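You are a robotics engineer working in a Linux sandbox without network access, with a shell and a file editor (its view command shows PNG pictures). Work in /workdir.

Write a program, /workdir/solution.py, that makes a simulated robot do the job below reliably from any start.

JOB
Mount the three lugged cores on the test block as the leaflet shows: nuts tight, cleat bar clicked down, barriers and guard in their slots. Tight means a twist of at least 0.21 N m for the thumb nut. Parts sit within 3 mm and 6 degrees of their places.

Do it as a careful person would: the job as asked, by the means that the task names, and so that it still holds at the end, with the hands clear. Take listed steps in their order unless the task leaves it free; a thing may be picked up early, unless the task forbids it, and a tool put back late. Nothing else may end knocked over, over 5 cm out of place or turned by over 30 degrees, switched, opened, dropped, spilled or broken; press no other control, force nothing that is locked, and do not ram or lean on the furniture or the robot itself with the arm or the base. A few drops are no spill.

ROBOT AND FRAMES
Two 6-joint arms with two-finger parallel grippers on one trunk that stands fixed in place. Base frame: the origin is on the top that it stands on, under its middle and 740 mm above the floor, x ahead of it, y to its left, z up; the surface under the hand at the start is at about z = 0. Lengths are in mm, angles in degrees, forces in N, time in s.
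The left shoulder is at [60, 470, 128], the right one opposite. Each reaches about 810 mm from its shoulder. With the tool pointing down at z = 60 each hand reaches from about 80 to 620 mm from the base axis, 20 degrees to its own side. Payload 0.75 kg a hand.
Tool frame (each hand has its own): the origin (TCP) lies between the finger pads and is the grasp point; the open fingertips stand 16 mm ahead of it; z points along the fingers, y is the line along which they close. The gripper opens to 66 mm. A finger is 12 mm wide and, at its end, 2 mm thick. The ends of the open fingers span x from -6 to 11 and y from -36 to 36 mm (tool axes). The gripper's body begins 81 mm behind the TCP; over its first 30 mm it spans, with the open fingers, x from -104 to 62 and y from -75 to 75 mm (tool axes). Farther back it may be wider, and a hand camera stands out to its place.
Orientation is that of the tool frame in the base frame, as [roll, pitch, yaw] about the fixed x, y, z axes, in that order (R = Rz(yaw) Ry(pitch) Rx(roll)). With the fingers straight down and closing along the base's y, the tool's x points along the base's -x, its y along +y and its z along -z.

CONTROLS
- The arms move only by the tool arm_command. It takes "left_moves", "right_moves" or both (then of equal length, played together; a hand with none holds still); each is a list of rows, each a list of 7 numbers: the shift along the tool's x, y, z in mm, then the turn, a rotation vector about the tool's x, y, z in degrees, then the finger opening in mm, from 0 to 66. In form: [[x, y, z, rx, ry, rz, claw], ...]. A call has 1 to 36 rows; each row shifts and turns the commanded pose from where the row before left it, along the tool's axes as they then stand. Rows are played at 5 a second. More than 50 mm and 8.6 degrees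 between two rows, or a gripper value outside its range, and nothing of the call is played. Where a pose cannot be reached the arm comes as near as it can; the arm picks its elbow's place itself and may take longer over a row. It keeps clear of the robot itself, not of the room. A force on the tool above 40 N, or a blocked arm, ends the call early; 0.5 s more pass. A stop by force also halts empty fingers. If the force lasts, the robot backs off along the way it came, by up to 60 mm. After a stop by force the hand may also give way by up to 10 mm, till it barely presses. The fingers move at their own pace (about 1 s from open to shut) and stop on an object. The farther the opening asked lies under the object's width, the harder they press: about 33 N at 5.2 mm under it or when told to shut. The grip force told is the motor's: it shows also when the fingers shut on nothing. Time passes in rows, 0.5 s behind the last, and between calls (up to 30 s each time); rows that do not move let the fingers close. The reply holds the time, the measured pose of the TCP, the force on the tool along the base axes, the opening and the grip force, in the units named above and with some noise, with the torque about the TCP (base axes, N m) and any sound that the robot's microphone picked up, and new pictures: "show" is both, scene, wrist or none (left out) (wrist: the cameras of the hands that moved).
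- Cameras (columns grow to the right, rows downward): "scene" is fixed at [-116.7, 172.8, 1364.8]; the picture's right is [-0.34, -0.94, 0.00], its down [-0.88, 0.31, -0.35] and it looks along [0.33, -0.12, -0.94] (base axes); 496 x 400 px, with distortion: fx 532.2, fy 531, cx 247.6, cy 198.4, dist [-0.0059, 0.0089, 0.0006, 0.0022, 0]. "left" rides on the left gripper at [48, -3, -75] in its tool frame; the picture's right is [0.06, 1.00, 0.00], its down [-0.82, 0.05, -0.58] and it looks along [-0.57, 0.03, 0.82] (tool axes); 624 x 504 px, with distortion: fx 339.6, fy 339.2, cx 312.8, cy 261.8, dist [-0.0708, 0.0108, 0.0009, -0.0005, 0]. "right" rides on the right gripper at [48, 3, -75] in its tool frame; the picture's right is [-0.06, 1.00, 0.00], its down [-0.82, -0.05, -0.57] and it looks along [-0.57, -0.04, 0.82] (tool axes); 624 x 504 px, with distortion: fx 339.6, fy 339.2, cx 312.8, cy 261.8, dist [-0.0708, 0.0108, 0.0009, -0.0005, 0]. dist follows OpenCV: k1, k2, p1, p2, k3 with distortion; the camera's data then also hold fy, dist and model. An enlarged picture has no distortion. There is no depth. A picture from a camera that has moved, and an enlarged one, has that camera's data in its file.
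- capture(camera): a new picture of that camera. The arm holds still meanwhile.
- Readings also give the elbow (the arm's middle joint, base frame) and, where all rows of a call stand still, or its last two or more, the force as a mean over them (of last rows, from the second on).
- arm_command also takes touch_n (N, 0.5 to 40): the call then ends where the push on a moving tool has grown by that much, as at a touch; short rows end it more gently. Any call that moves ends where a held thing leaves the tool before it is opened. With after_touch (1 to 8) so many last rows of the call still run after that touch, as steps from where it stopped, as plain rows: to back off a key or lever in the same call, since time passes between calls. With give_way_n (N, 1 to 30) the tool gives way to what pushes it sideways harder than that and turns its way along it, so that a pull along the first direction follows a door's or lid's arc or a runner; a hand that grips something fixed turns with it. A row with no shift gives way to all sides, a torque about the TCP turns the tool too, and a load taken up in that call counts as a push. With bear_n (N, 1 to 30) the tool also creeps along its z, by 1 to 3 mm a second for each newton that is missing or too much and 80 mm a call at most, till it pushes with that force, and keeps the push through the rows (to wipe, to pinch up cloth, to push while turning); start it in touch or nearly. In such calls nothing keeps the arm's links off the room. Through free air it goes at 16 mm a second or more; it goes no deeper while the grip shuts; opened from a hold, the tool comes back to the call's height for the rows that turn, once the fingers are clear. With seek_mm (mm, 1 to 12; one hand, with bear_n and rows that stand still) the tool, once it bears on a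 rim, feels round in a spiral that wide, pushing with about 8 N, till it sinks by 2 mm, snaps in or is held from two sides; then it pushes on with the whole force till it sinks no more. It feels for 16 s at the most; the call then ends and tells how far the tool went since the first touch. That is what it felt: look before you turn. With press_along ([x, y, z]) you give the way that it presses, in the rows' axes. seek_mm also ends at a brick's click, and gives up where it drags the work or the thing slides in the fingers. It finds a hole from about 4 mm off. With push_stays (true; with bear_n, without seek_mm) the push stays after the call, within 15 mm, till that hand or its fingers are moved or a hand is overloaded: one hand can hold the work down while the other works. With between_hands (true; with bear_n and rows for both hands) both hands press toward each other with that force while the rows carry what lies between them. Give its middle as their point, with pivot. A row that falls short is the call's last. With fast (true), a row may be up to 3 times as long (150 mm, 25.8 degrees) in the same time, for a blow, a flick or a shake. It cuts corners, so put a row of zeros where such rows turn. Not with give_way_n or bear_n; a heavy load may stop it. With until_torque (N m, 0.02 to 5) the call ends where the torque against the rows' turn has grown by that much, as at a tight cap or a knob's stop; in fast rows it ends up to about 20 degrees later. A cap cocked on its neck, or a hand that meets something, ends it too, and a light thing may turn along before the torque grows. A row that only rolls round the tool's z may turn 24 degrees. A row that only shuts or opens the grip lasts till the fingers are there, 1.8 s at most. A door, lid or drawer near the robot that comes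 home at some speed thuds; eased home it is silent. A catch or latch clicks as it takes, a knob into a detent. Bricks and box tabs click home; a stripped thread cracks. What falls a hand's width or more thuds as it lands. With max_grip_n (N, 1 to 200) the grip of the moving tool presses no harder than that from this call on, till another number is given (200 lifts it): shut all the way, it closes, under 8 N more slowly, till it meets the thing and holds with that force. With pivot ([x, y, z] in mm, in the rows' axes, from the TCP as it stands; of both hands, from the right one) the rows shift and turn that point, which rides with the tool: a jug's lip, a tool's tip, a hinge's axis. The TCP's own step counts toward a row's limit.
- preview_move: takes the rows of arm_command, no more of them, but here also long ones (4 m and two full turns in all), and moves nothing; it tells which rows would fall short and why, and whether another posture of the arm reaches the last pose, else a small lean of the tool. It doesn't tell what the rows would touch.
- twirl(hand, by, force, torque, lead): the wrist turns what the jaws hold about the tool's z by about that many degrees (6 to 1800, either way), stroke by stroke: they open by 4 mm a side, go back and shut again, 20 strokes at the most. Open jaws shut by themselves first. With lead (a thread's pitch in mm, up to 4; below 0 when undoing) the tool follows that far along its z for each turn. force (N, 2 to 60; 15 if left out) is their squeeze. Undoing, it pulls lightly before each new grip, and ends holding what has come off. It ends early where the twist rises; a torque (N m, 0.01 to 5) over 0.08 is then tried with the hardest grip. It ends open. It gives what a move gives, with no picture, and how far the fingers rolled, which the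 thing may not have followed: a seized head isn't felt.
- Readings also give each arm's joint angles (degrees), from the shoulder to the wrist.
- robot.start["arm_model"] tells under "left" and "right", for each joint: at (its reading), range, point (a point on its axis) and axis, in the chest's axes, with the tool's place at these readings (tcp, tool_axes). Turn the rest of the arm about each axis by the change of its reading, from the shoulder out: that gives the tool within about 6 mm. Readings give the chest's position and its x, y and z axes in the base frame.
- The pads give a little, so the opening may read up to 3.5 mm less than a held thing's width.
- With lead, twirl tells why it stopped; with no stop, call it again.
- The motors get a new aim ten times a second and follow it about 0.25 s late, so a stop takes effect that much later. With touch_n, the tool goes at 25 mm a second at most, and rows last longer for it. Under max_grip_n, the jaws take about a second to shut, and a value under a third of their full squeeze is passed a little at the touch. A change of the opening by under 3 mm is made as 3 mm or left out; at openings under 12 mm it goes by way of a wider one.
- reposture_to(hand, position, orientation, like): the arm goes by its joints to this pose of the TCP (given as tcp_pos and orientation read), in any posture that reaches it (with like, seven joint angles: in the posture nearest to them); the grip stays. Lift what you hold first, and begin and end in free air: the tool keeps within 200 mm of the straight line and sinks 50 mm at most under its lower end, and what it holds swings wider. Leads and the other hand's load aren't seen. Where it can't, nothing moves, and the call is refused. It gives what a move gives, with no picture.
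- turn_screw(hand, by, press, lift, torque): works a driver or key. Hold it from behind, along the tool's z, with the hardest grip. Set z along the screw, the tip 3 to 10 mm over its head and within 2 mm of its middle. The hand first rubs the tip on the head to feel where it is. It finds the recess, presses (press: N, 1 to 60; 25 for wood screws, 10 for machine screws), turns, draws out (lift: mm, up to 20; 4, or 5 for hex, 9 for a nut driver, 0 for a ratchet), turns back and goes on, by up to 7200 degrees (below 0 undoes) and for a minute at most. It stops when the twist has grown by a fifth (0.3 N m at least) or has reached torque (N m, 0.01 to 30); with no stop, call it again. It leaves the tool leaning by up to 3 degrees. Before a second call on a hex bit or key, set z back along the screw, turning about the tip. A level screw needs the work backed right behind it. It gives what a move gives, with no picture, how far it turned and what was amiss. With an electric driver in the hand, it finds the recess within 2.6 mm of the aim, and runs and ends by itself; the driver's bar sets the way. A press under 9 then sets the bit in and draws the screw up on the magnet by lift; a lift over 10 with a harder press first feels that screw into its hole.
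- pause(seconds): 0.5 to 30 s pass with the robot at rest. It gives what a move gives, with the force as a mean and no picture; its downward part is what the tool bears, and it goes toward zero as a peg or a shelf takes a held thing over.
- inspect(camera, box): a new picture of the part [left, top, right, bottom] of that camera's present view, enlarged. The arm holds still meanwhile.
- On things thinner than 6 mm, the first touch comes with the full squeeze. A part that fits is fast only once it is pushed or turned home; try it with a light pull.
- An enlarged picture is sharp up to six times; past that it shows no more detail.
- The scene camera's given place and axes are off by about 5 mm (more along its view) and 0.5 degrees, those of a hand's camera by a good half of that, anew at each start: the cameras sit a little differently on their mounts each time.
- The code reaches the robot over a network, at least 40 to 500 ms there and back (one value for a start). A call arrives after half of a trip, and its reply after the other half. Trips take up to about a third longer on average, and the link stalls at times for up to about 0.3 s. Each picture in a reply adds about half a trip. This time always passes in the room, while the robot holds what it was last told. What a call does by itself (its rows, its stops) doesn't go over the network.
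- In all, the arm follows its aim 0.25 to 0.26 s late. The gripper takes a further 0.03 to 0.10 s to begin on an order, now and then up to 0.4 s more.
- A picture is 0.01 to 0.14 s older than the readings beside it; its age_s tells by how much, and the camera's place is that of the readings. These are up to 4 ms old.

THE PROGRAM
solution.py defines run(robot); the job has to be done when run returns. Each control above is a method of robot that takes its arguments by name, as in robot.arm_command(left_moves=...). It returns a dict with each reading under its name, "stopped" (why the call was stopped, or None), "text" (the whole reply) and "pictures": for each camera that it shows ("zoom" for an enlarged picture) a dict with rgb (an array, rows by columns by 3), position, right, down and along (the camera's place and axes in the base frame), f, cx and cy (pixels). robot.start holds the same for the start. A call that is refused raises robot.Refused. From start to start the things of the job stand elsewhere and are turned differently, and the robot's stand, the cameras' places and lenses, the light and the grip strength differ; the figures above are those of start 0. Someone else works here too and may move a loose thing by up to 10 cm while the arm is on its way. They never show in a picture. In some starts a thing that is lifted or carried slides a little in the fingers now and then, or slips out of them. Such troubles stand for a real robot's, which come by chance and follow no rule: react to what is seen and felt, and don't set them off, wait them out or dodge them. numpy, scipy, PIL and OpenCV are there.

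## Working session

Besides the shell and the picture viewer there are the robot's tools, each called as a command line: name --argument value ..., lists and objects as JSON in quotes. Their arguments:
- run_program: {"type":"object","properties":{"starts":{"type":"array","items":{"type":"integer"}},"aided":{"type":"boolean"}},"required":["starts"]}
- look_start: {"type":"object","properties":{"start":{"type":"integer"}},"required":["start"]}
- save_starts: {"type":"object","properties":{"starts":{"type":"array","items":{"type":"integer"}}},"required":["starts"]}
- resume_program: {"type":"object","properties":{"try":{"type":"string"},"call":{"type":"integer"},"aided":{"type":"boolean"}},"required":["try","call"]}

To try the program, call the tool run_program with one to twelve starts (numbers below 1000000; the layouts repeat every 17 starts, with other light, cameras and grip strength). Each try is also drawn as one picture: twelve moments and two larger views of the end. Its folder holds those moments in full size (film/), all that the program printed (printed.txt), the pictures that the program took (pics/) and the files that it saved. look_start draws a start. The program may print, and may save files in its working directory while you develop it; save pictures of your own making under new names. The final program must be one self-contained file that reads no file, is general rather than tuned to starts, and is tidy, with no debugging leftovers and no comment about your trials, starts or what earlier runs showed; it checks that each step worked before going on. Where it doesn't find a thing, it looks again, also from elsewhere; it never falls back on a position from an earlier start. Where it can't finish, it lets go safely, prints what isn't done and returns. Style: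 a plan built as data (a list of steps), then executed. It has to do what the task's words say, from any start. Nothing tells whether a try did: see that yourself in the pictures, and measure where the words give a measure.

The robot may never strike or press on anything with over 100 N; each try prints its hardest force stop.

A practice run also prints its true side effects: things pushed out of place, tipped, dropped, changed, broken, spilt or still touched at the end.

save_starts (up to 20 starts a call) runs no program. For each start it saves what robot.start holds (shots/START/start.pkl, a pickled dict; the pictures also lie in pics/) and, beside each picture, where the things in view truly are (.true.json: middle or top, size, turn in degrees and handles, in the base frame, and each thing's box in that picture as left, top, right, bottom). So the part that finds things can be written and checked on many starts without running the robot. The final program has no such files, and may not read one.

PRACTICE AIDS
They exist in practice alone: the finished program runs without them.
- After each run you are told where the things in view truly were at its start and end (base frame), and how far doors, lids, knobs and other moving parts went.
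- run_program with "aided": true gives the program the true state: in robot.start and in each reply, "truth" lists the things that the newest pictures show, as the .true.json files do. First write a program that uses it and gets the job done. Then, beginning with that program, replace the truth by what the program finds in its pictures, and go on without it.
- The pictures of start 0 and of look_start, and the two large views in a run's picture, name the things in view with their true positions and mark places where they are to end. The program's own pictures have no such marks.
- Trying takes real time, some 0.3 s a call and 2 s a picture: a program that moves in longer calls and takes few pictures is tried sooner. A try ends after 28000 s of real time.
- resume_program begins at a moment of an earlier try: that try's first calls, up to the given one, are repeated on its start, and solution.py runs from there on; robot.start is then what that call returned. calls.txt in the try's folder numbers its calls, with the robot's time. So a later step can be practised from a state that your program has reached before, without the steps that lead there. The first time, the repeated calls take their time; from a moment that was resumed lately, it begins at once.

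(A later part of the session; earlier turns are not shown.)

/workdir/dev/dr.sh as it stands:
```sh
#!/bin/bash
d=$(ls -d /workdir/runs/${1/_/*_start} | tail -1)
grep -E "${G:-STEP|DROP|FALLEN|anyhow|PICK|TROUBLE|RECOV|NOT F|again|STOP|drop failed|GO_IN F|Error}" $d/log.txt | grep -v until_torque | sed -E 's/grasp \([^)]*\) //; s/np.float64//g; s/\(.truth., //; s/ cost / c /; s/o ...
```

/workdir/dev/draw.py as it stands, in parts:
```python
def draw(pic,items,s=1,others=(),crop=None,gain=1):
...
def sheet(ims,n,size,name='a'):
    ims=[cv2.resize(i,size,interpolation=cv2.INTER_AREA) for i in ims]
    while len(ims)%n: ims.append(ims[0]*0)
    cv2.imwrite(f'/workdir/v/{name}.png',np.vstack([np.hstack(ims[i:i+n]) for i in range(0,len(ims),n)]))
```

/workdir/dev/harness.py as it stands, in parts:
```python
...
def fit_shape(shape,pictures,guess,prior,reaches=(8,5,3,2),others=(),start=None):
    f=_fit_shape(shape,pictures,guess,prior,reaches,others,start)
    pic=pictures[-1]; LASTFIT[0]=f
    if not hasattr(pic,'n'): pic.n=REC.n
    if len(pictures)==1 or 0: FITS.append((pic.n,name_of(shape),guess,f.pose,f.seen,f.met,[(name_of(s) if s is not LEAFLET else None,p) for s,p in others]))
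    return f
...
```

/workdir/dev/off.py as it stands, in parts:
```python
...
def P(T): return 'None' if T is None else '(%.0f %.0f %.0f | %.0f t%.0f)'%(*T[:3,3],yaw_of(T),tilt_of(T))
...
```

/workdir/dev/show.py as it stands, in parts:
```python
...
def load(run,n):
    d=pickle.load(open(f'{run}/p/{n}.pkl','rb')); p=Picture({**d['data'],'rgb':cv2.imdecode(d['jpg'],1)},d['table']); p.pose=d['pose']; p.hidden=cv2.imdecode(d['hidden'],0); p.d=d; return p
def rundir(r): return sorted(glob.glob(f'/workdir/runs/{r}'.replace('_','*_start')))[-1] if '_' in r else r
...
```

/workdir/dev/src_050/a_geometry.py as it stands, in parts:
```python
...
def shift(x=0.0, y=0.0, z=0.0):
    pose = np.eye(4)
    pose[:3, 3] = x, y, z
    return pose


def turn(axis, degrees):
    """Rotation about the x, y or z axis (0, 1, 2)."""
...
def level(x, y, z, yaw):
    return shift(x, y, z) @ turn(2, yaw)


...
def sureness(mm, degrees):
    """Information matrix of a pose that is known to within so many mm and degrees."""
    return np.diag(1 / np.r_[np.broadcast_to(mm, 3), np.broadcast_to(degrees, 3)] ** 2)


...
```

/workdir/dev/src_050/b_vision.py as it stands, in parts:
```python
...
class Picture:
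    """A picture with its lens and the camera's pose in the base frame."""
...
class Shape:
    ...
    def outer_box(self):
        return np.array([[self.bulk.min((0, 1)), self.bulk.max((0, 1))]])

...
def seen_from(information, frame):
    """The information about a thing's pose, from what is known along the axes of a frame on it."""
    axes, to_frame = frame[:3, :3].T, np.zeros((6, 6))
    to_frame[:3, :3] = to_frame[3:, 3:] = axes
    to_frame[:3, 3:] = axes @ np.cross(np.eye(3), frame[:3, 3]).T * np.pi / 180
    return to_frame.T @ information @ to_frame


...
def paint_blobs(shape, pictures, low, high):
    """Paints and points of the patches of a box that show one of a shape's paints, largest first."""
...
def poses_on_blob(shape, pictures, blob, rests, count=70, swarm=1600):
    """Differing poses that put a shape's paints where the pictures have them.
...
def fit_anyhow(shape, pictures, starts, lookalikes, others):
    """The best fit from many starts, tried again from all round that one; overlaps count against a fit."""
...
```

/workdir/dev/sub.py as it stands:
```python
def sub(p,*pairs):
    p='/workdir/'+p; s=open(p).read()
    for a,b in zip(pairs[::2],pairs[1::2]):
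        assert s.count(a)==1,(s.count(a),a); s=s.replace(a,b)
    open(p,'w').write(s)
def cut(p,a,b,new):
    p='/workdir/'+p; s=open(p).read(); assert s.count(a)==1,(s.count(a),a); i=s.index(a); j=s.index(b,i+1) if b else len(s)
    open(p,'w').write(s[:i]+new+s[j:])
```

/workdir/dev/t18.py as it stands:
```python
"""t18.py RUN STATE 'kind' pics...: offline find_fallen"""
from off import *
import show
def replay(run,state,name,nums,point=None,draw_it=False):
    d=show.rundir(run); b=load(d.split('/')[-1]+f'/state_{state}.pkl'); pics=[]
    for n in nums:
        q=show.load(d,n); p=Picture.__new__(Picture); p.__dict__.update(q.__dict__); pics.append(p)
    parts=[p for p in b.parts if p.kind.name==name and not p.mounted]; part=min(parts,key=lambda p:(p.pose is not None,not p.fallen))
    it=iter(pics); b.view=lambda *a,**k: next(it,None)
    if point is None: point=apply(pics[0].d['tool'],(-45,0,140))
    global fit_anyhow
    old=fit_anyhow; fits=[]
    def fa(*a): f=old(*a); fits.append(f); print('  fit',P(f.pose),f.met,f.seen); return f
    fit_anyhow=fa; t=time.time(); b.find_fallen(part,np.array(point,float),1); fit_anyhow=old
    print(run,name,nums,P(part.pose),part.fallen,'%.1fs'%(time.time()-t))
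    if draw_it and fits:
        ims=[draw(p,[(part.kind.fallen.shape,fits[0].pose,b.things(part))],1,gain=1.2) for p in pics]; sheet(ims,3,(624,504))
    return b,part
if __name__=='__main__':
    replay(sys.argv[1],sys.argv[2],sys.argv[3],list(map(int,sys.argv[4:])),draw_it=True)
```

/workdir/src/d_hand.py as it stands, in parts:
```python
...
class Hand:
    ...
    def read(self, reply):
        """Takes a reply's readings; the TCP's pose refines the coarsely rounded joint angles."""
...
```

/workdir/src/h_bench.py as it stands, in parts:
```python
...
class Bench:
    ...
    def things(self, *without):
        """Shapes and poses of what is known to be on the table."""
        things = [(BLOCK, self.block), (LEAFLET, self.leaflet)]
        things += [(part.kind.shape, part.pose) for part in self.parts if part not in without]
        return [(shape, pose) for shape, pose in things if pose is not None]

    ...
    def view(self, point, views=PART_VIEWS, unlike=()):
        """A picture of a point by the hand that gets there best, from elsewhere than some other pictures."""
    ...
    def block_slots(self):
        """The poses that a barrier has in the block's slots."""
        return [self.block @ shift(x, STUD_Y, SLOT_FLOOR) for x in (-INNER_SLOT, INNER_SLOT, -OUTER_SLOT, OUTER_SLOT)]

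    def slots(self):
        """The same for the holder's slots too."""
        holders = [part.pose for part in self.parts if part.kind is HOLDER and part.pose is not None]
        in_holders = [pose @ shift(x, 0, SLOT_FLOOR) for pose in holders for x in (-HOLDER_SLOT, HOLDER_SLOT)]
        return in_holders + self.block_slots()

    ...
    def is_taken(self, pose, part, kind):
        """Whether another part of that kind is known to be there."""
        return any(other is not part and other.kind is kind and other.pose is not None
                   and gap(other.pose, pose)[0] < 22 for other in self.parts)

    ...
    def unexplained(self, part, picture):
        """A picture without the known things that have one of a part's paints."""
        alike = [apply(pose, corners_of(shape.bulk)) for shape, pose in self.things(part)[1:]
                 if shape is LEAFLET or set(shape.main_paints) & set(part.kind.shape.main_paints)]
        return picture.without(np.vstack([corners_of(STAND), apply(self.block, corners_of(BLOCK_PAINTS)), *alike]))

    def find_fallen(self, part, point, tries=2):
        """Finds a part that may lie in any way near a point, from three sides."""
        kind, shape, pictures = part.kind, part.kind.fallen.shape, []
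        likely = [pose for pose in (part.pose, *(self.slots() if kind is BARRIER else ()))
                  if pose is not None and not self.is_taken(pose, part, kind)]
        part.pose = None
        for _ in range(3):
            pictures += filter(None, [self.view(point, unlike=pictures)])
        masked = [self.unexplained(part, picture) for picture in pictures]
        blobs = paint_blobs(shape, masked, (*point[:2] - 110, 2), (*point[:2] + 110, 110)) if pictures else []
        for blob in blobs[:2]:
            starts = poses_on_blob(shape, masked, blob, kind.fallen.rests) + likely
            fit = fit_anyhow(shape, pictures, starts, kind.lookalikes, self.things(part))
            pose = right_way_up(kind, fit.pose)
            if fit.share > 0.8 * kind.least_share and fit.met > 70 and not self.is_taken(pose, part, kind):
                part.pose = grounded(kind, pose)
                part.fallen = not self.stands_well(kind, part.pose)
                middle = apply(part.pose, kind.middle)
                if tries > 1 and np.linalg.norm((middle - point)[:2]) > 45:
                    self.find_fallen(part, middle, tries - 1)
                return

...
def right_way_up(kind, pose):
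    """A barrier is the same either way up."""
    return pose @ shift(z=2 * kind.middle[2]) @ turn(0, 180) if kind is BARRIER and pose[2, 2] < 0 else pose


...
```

View /workdir/v/a.png

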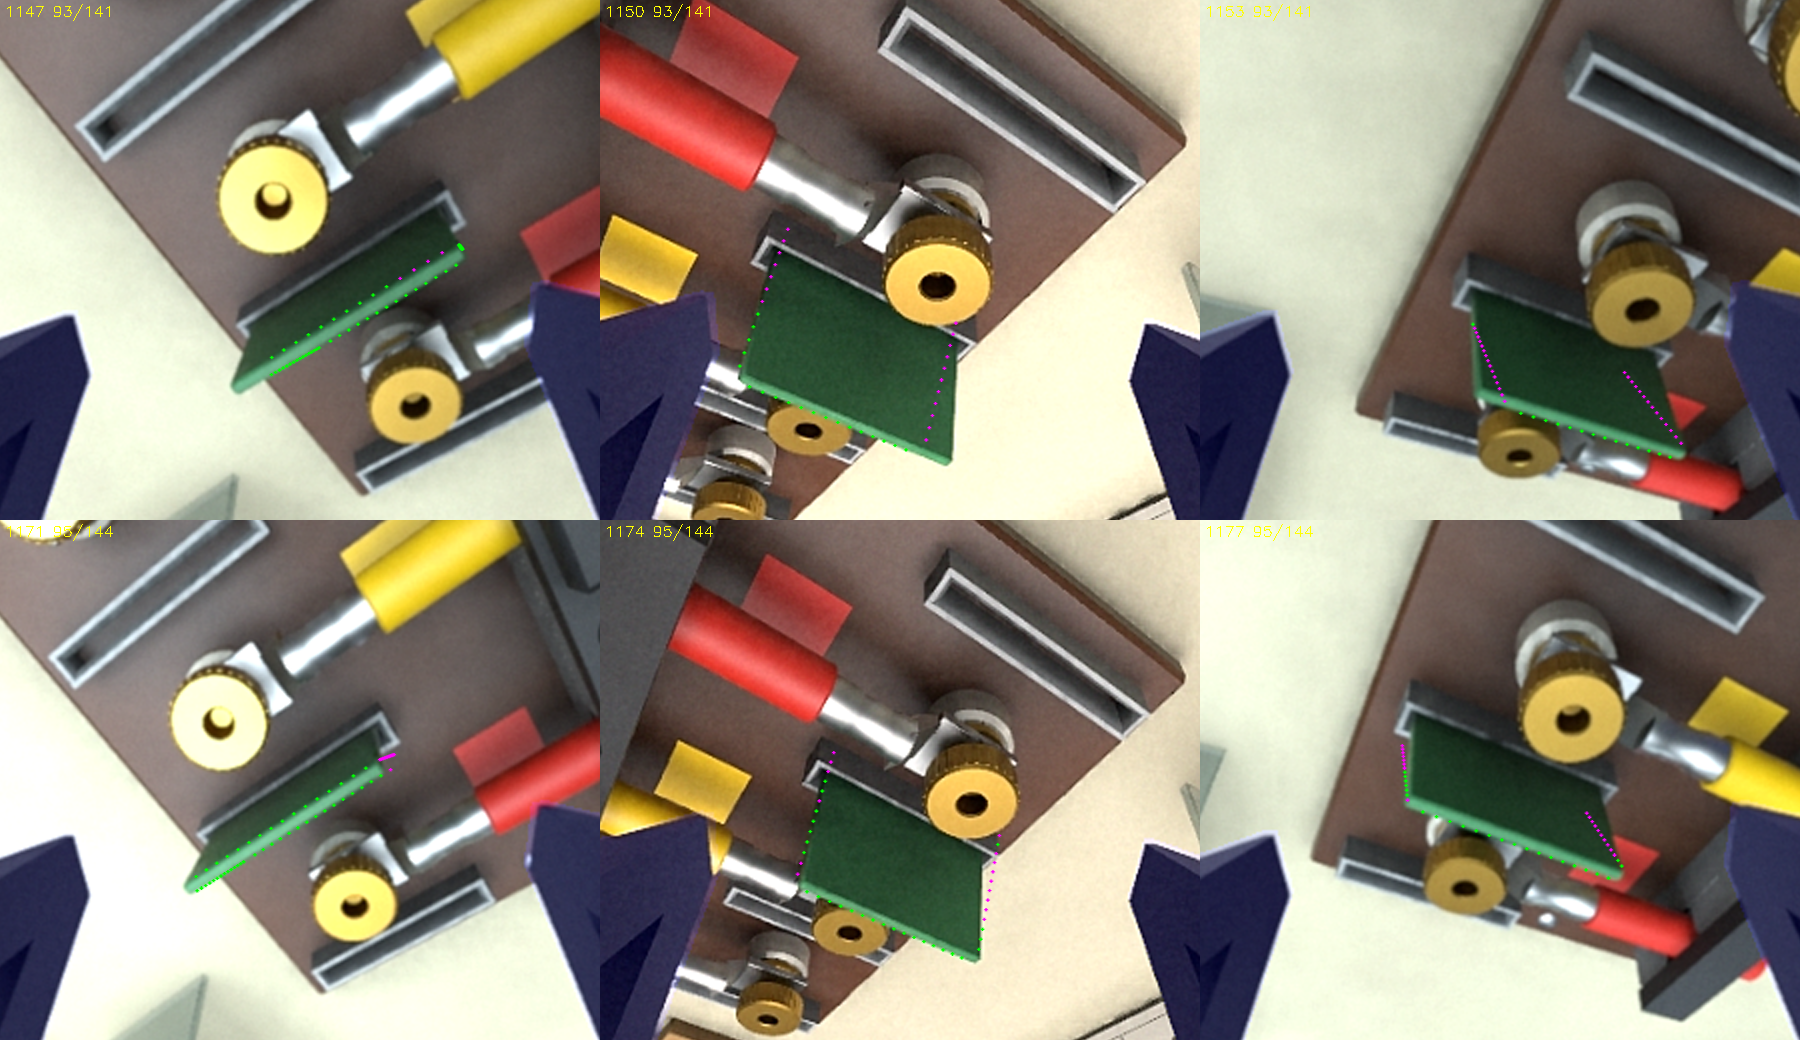

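```bash
cd /workdir/dev && cat > t21.py <<'E'
from t18 import *
run='058_227'; d=show.rundir(run); b=load(d.split('/')[-1]+'/state_7.pkl')
part=min([p for p in b.parts if p.kind is BARRIER],key=lambda p:gap(p.pose,level(393,-321,11,0))[0]); part.pose=None
sh=BARRIER.fallen.shape; prior=seen_from(sureness(10,20),shift(*sh.outer_box[0].mean(0)))
slot=min(b.block_slots(),key=lambda s:gap(s,level(370,-62,11,90))[0]); print(P(slot))
for nums in ((1147,1150,1153),(1171,1174,1177),(1184,1187,1190)):
    pics=[]
    for n in nums:
        q=show.load(d,n); p=Picture.__new__(Picture); p.__dict__.update(q.__dict__); pics.append(p)
    for a in (0,6,-6):
      for pr,nm in ((prior,'loose'),(sureness((0.7,1.5,0.7),(1,6,1)),'slot')):
        f=fit_shape(sh,pics,slot@turn(1,a),pr,(12,8,5,3,2),b.things(part)); print(nums,a,nm,P(f.pose),f.met,f.seen,'merit %.0f'%f.merit)
ims=[draw(p,[(sh,f.pose,b.things(part))],2,gain=1.2)[80:600,320:920] for p in pics]; sheet(ims,3,(600,520))
E
python3 t21.py; grep -n "def barrier_shape" -A32 ../src/c_shapes.py; grep -n "def fallen_barrier_shape" -A16 ../src/c_shapes.py
```

```text
(371 -60 12 | -89 t0)
(1147, 1150, 1153) 0 loose (371 -59 12 | -89 t7) 89 114 merit 69
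(1147, 1150, 1153) 0 slot (371 -60 12 | -89 t6) 88 114 merit 68
(1147, 1150, 1153) 6 loose (371 -59 12 | -89 t7) 89 114 merit 69
(1147, 1150, 1153) 6 slot (371 -60 12 | -89 t6) 87 114 merit 66
(1147, 1150, 1153) -6 loose (373 -66 19 | -87 t8) 45 152 merit 13
(1147, 1150, 1153) -6 slot (371 -60 12 | -89 t6) 89 114 merit 69
(1171, 1174, 1177) 0 loose (372 -60 12 | -89 t6) 94 114 merit 78
(1171, 1174, 1177) 0 slot (372 -60 12 | -89 t6) 94 114 merit 78
(1171, 1174, 1177) 6 loose (372 -60 12 | -89 t6) 94 114 merit 78
(1171, 1174, 1177) 6 slot (372 -60 12 | -89 t6) 94 114 merit 78
(1171, 1174, 1177) -6 loose (372 -60 12 | -89 t6) 94 114 merit 78
(1171, 1174, 1177) -6 slot (372 -60 12 | -89 t6) 94 114 merit 78
(1184, 1187, 1190) 0 loose (372 -60 12 | -90 t6) 95 114 merit 79
(1184, 1187, 1190) 0 slot (372 -60 12 | -90 t6) 95 114 merit 79
(1184, 1187, 1190) 6 loose (372 -60 12 | -90 t6) 95 114 merit 79
(1184, 1187, 1190) 6 slot (372 -60 12 | -90 t6) 95 114 merit 79
(1184, 1187, 1190) -6 loose (372 -60 12 | -90 t6) 95 118 merit 76
(1184, 1187, 1190) -6 slot (372 -60 12 | -90 t6) 95 114 merit 79
95:def barrier_shape():
96-    """A barrier: x across it, z up from its foot."""
97-    shape = Shape(0.5)
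98-    shape.slab((-1.9, -34.8, 0), (1.9, 34.8, 59.8), (1, 16, 14), STEP_TO["green"], 0.4)
99-    shape.rectangle((0, 0, 60), (1.35, 34.4), (0, 8), BRIGHT)
100-    for z in (58, 45, 30):
101-        shape.paint("green", 1 / 3, (0,), np.linspace(-30, 30, 5), z)
102-    return shape
103-
104-
105-def guard_shape():
106-    """The guard: x from leg to leg, z up from its feet."""
107-    shape = Shape(2)
108-    shape.slab((-25, -8, 70), (25, 8, 94), (16, 10, 8), DARK, 3)
109-    for side in (-1, 1):
110-        shape.rectangle((0, side * 31, 70.2), (112, 3), (20, 0), STEP_TO["yellow"])
111-        shape.fill((side * OUTER_SLOT - 2, -35, 0), (side * OUTER_SLOT + 2, 35, 66))
112-    shape.fill((-114, -35, 66), (114, 35, 68))
113-    shape.paint("yellow", 0.7, np.linspace(-106, 106, 6), (-31, 31), 70)
114-    shape.paint("yellow", -0.5, np.linspace(-90, 90, 3), (-43, -19, 19, 43), 70)
115-    shape.paint("yellow", -0.2, (-120, 120), (-31, 31), 70)
116-    shape.paint("black", 0.3, (-18, 0, 18), (-3, 3), 85)
117-    shape.paint("black", -0.2, (-42, 42), (0,), 85)
118-    return shape
119-
120-
121-def fallen_core_shape(paint):
122-    shape = core_shape(paint)
123-    shape.rectangle((0, 60.2, 0.3), (10.6, 14.3), (6, 8), EITHER, -Z)
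124-    shape.ring((0, LUG_HOLE, 0.3), 5.0, 16, DARK, -Z)
125-    return shape
126-
127-
136:def fallen_barrier_shape():
137-    shape = Shape(0.5)
138-    shape.slab((-1.9, -34.8, 0.2), (1.9, 34.8, 59.8), (0, 16, 14), STEP_TO["green"], 0.4)
139-    for z in (5, 30, 55):
140-        shape.paint("green", 1 / 3, (0,), (-29, 0, 29), z)
141-    return shape
142-
143-
144-def fallen_guard_shape():
145-    shape = guard_shape()
146-    shape.slab((-114.5, -35, 66), (114.5, 35, 70), (24, 0, 0), EITHER, 0.3)
147-    for side in (-1, 1):
148-        shape.slab((side * OUTER_SLOT - 2, -35, 0), (side * OUTER_SLOT + 2, 35, 66), (0, 10, 10), EITHER, 0.3)
149-    return shape
150-
151-
152-def holder_shape():
```

```bash
cd /workdir && cat > /tmp/e4.py <<'E'
exec(open('/workdir/dev/sub.py').read())
cut('src/h_bench.py','''        kind, shape, pictures = part.kind, part.kind.fallen.shape, []''','''            pose = right_way_up(kind, fit.pose)''',
'''        kind, shape, others, pictures = part.kind, part.kind.fallen.shape, self.things(part), []
        likely, part.pose = [part.pose, *(self.slots() if kind is BARRIER else ())], None
        for _ in range(3):
            pictures += filter(None, [self.view(point, unlike=pictures)])
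        masked = [self.unexplained(part, picture) for picture in pictures]
        blobs = paint_blobs(shape, masked, (*point[:2] - 110, 2), (*point[:2] + 110, 110)) if pictures else []
        fits = [fit_shape(shape, pictures, pose, sureness(2, 6), (12, 8, 5, 3, 2), others)
                for pose in likely if pose is not None and not self.is_taken(pose, part, kind)]
        for blob in blobs[:2]:
            starts = poses_on_blob(shape, masked, blob, kind.fallen.rests)
            fit = max([fit_anyhow(shape, pictures, starts, kind.lookalikes, others), *fits], key=lambda fit: fit.merit)
''')
E
python3 /tmp/e4.py; grep -n "def find_fallen" -A24 src/h_bench.py; W=190 N=12 dev/rg.sh 058_230 864 884;  G="FALLEN|PICK|TROUBLE|DROP|STEP|GO_IN" W=190 dev/dr.sh 058_232 1117 1222; ls runs/058_start230/*.pkl runs/058_start232/*.pkl | xargs -n1 basename | tr '\n' ' '
```

```text
235:    def find_fallen(self, part, point, tries=2):
236-        """Finds a part that may lie in any way near a point, from three sides."""
237-        kind, shape, others, pictures = part.kind, part.kind.fallen.shape, self.things(part), []
238-        likely, part.pose = [part.pose, *(self.slots() if kind is BARRIER else ())], None
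239-        for _ in range(3):
240-            pictures += filter(None, [self.view(point, unlike=pictures)])
241-        masked = [self.unexplained(part, picture) for picture in pictures]
242-        blobs = paint_blobs(shape, masked, (*point[:2] - 110, 2), (*point[:2] + 110, 110)) if pictures else []
243-        fits = [fit_shape(shape, pictures, pose, sureness(2, 6), (12, 8, 5, 3, 2), others)
244-                for pose in likely if pose is not None and not self.is_taken(pose, part, kind)]
245-        for blob in blobs[:2]:
246-            starts = poses_on_blob(shape, masked, blob, kind.fallen.rests)
247-            fit = max([fit_anyhow(shape, pictures, starts, kind.lookalikes, others), *fits], key=lambda fit: fit.merit)
248-            pose = right_way_up(kind, fit.pose)
249-            if fit.share > 0.8 * kind.least_share and fit.met > 70 and not self.is_taken(pose, part, kind):
250-                part.pose = grounded(kind, pose)
251-                part.fallen = not self.stands_well(kind, part.pose)
252-                middle = apply(part.pose, kind.middle)
253-                if tries > 1 and np.linalg.norm((middle - point)[:2]) > 45:
254-                    self.find_fallen(part, middle, tries - 1)
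255-                return
256-
257-    def stands_well(self, kind, pose):
258-        """Whether a part is upright on the table, or a barrier in a slot."""
259-        if kind is BARRIER:
[864 2440]   arm_command right   11  heard: thud F [-10.9, -9.9, -3.9] T [0.06, -0.05, -0.11] w 10.8
[864 2440] DROP barrier (381.3 -130.1 99.0 | -53.1 t10.2)
[865 2441] TROUBLE in move : the barrier slipped out of the fingers
[866 2444] STEP barrier between red and yellow
[875 2469] FALLEN barrier (364.8 -252.3 16.0) -> None True ('truth', [([504.0, -85.0, 2.0], 90), ([364.0, -242.0, 42.0], 0)])
[881 2482]  anyhow barrier* [877, 879, 881] 75 (529.1 -75.0 3.3 | -168.9 t89.0) 170 180
[881 2482] FALLEN barrier (488.1 -70.1 16.0) -> (529.1 -75.0 2.5 | -168.9 t89.0) True ('truth', [504.0, -85.0, 2.0], 90, '(499.7 -80.2 3.0)')
[881 2482] TROUBLE in bring : neither hand can get at the fallen barrier
[881 2482] STEP barrier between red and yellow
[884 2499] TROUBLE in bring : neither hand can get at the fallen barrier
[884 2499] FINISHED
1117 STEP thumb nut tight on the blue core
1140 FALLEN barrier (611 218 16.0) -> None False [([372.0, -120.0, 42.0], 0), ([377.0, -180.0, 42.0], 0)])
1142 PICK thumb nut right c 0 0 (312 -252 0 | 40 t0.0) -> (378 24 43 | 18 t0.0) 
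1160 DROP thumb nut (376 26 83 | 18 t0.2)
1162 TROUBLE in bring : the thumb nut slipped out of the fingers
1162 STEP thumb nut tight on the blue core
1185 FALLEN barrier (611 218 16.0) -> None False [([372.0, -120.0, 42.0], 0), ([377.0, -180.0, 42.0], 0)])
1198 FALLEN thumb nut (308 69 25.8) -> (310 59 26 | -2 t91.3) True [301.0, 70.0, 25.0], 90
1198 FALLEN thumb nut (392 97 16.0) -> (310 59 26 | -2 t91.3) True [301.0, 70.0, 25.0], 90
1198 TROUBLE in bring : neither hand can get at the fallen thumb nut
1198 STEP thumb nut tight on the blue core
1221 FALLEN barrier (612 217 16.0) -> None False [([372.0, -120.0, 42.0], 0), ([377.0, -180.0, 42.0], 0)])
1221 TROUBLE in bring : neither hand can get at the fallen thumb nut
calls.pkl fits.pkl moves.pkl state_0.pkl state_1.pkl state_2.pkl state_3.pkl state_4.pkl state_5.pkl state_6.pkl state_7.pkl state_b179.pkl state_b607.pkl state_b633.pkl state_b881.pkl state_b884.pkl calls.pkl fits.pkl moves.pkl state_0.pkl state_1.pkl state_2.pkl state_3.pkl state_4.pkl state_5.pkl state_b1198.pkl state_b1221.pkl state_b489.pkl state_b603.pkl state_b952.pkl 
```

```bash
cd /workdir && G="FALLEN|PICK|TROUBLE|DROP|STEP|GO_IN|spot|calibrated|heard" W=150 N=75 dev/dr.sh 058_232 0 440
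```

```text
28 calibrated True (332 99 0 | -89 t0.0) from (340 100 0 | -89 t0.0) (2 -0 -0 -5 -0 2.8) (-0 -0 0 1 -2 1.8)
28 STEP red core on its stud
32 spot guard (484 321 0 | 95 t0.0) -> (480 322 1 | 95 t0.5) [(132, 132), (132, 132), (85, 136)]
35 spot holder (380 -144 0 | 95 t0.0) -> None [(64, 131), (41, 132), (18, 113)]
37 spot holder (592 -660 0 | -4 t0.0) -> None [(21, 132), (6, 126), (8, 124)]
39 spot holder (568 -661 0 | 1 t0.0) -> None [(20, 132), (9, 126), (8, 126)]
41 spot holder (632 -660 0 | 4 t0.0) -> None [(10, 125), (2, 120), (9, 123)]
43 spot holder (532 -654 0 | -2 t0.0) -> None [(19, 132), (9, 126), (9, 124)]
45 spot holder (625 -630 0 | 63 t0.0) -> None [(20, 126), (7, 119), (19, 126)]
48 spot barrier (377 137 12 | -89 t0.0) -> None [(4, 55)]
50 spot barrier (377 62 12 | -89 t0.0) -> None [(4, 55)]
52 spot barrier (376 212 12 | -89 t0.0) -> None [(6, 69)]
55 spot barrier (378 -12 12 | -89 t0.0) -> None [(5, 55)]
57 spot cleat bar (433 -353 0 | -1 t0.0) -> (431 -353 -0 | -1 t0.2) [(178, 178), (178, 178), (112, 169)]
59 spot red core (144 92 0 | 53 t0.0) -> (140 92 0 | 54 t0.4) [(103, 112), (103, 112), (65, 83), (47, 102), (10, 111)]
62 spot yellow core (310 288 0 | -76 t0.0) -> (307 287 -0 | -75 t0.4) [(116, 116), (116, 116), (72, 112), (10, 116), (40, 86)]
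64 spot blue core (468 510 0 | -107 t0.0) -> (461 514 1 | -107 t0.4) [(112, 112), (112, 112), (65, 65), (54, 112), (44, 82)]
67 spot thumb nut (170 -168 0 | -1 t0.0) -> (168 -168 0 | -1 t0.1) [(64, 66), (64, 66)]
69 spot thumb nut (314 -252 0 | -2 t0.0) -> (312 -252 0 | -2 t0.2) [(64, 66), (64, 66)]
71 spot thumb nut (500 -73 0 | -2 t0.0) -> (496 -71 -0 | -2 t0.3) [(72, 75), (72, 75)]
77 spot holder (377 -608 0 | 0 t0.0) -> None [(13, 132), (18, 126), (9, 132)]
79 spot holder (370 -628 0 | 6 t0.0) -> None [(28, 132), (5, 124), (10, 119)]
81 spot holder (401 -632 0 | 120 t0.0) -> None [(8, 132), (9, 126), (8, 126)]
83 spot holder (408 -604 0 | 4 t0.0) -> None [(30, 126), (10, 126), (11, 127)]
85 spot holder (362 -660 0 | 102 t0.0) -> None [(14, 126), (1, 126), (1, 125)]
87 spot holder (437 -605 0 | 0 t0.0) -> None [(13, 132), (14, 127), (14, 120)]
90 spot barrier (377 137 12 | -89 t0.0) -> None [(4, 55)]
92 spot barrier (377 62 12 | -89 t0.0) -> None [(4, 55)]
94 spot barrier (376 212 12 | -89 t0.0) -> None [(3, 55)]
97 spot barrier (378 -12 12 | -89 t0.0) -> None [(4, 55)]
102 spot barrier (377 137 12 | -89 t0.0) -> None [(9, 73)]
104 spot barrier (377 62 12 | -89 t0.0) -> None [(4, 55)]
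106 spot barrier (376 212 12 | -89 t0.0) -> None [(6, 74)]
109 spot barrier (378 -12 12 | -89 t0.0) -> None [(3, 55)]
114 spot holder (358 185 0 | 0 t0.0) -> None [(45, 90), (13, 70), (43, 94)]
116 spot holder (384 62 0 | 92 t0.0) -> None [(27, 72), (25, 74), (6, 83)]
118 spot holder (321 140 0 | 88 t0.0) -> None [(11, 73), (13, 63), (8, 93)]
120 spot holder (396 185 0 | 0 t0.0) -> None [(24, 93), (18, 93), (26, 90)]
122 spot holder (324 190 0 | 64 t0.0) -> None [(11, 90), (16, 67), (14, 70)]
124 spot holder (380 136 0 | 90 t0.0) -> None [(25, 91), (10, 80), (10, 78)]
126 spot barrier (377 137 12 | -89 t0.0) -> None [(6, 74)]
128 spot barrier (377 62 12 | -89 t0.0) -> None [(4, 55)]
130 spot barrier (376 212 12 | -89 t0.0) -> None [(6, 70)]
133 spot barrier (378 -12 12 | -89 t0.0) -> None [(6, 55)]
138 spot holder (328 192 0 | 63 t0.0) -> None [(11, 89), (14, 64), (3, 84)]
140 spot holder (356 182 0 | -1 t0.0) -> (376 169 4 | 90 t0.1) [(32, 89), (13, 70), (54, 94)]
142 spot barrier (377 139 16 | 90 t0.1) -> None [(6, 70)]
144 spot barrier (376 199 17 | 90 t0.1) -> None [(3, 55)]
146 spot barrier (377 137 12 | -89 t0.0) -> None [(6, 53)]
148 spot barrier (377 62 12 | -89 t0.0) -> None [(5, 55)]
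150 spot barrier (376 212 12 | -89 t0.0) -> None [(6, 58)]
153 spot barrier (378 -12 12 | -89 t0.0) -> None [(4, 55)]
158 spot barrier (377 139 16 | 90 t0.1) -> None [(4, 55)]
160 spot barrier (376 199 17 | 90 t0.1) -> None [(6, 56)]
162 spot barrier (377 137 12 | -89 t0.0) -> None [(3, 53)]
164 spot barrier (377 62 12 | -89 t0.0) -> None [(4, 55)]
166 spot barrier (376 212 12 | -89 t0.0) -> None [(2, 55)]
169 spot barrier (378 -12 12 | -89 t0.0) -> None [(3, 55)]
174 spot barrier (377 139 16 | 90 t0.1) -> None [(3, 55)]
176 spot barrier (376 199 17 | 90 t0.1) -> None [(2, 55)]
178 spot barrier (377 137 12 | -89 t0.0) -> None [(3, 53)]
180 spot barrier (377 62 12 | -89 t0.0) -> None [(3, 55)]
182 spot barrier (376 212 12 | -89 t0.0) -> None [(4, 55)]
185 spot barrier (378 -12 12 | -89 t0.0) -> None [(5, 55)]
190 spot barrier (377 139 16 | 90 t0.1) -> None [(5, 55)]
192 spot barrier (376 199 17 | 90 t0.1) -> None [(3, 55)]
194 spot barrier (377 137 12 | -89 t0.0) -> None [(6, 53)]
196 spot barrier (377 62 12 | -89 t0.0) -> None [(6, 55)]
198 spot barrier (376 212 12 | -89 t0.0) -> None [(6, 58)]
201 spot barrier (378 -12 12 | -89 t0.0) -> None [(4, 55)]
205 spot barrier (377 139 16 | 90 t0.1) -> None [(5, 55)]
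207 spot barrier (376 199 17 | 90 t0.1) -> None [(3, 55)]
209 spot barrier (377 137 12 | -89 t0.0) -> None [(4, 54)]
211 spot barrier (377 62 12 | -89 t0.0) -> None [(4, 55)]
213 spot barrier (376 212 12 | -89 t0.0) -> None [(5, 58)]
```

```bash
cd /workdir/dev; python3 show.py 058_232 35 s=2 && sed -n 152,199p ../src/c_shapes.py
```

```text
def holder_shape():
    """The barriers' holder: its slots lie across x."""
    shape = Shape(1)
    shape.slab((-60, -45, 0), (60, 45, 12), (24, 18, 0), STEP_TO["wood"], 0.5)
    for x in (-HOLDER_SLOT, HOLDER_SLOT):
        shape.rectangle((x, 0, SLOT_TOP), (4.1, 37.15), (2, 10), DARK)
        shape.fill((x - 6, -39, 0), (x + 6, 39, SLOT_TOP - 1))
    shape.paint("wood or green", 0.9, (-52, -8, 8, 52), (-37, -12, 12, 37), 12)
    shape.paint("green", 0.2, (-HOLDER_SLOT, HOLDER_SLOT), (-28, -10, 10, 28), 66)
    shape.paint("wood", -0.6, (-69, 69), (-30, 0, 30), 12)
    shape.paint("wood", -0.6, (-45, 0, 45), (-54, 54), 12)
    return shape


def leaflet_shape():
    """The leaflet on its stand: x along it, its face looking toward -y."""
    shape = Shape(6)
    for share in (0.02, 0.2, 0.47, 0.8, 0.97):
        y, z = -86 + 150 * share, round(265 * share)
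        shape.paint("white", 0.2, np.linspace(-204, 204, 9), (y,), z)
        shape.paint("white", -0.15, (-222, 222), (y,), z)
    shape.paint("white", -0.4, np.linspace(-180, 180, 5), (-98,), 0)
    shape.paint("white", -0.2, np.linspace(-180, 180, 5), (72,), 278)
    for z in range(0, 265, 19):
        shape.fill((-210, -96 + 150 * z / 265, z), (210, 96, z + 19))
    return shape


FINGER_TIP = 16.0


def finger_corners(opening, side):
    """Along a finger's outline in its camera: the outer edge, the tip and the inner edge."""
    corners = np.array([(14.4, 16.15, -14), (8.8, 1.65, 16), (8.8, 0, 16), (-1.1, 0, 16), (-20.85, 5.4, -39)])
    return (corners + (0, opening / 2, 0)) * (1, side, 1)


def fingers_shape(opening):
    shape = Shape()
    for side in (-1, 1):
        outer, back, front, rear, inner = finger_corners(opening, side)
        shape.line(outer, back, 16, X, DARK, (-Z, -Z))
        shape.line(back, front, 2, X, DARK, (-Z, -Z))
        shape.line(front, rear, 8, -side * Y, DARK, (-Z, -Z))
        shape.line(rear, inner, 24, -side * Y, DARK, (X, X))
    return shape
```

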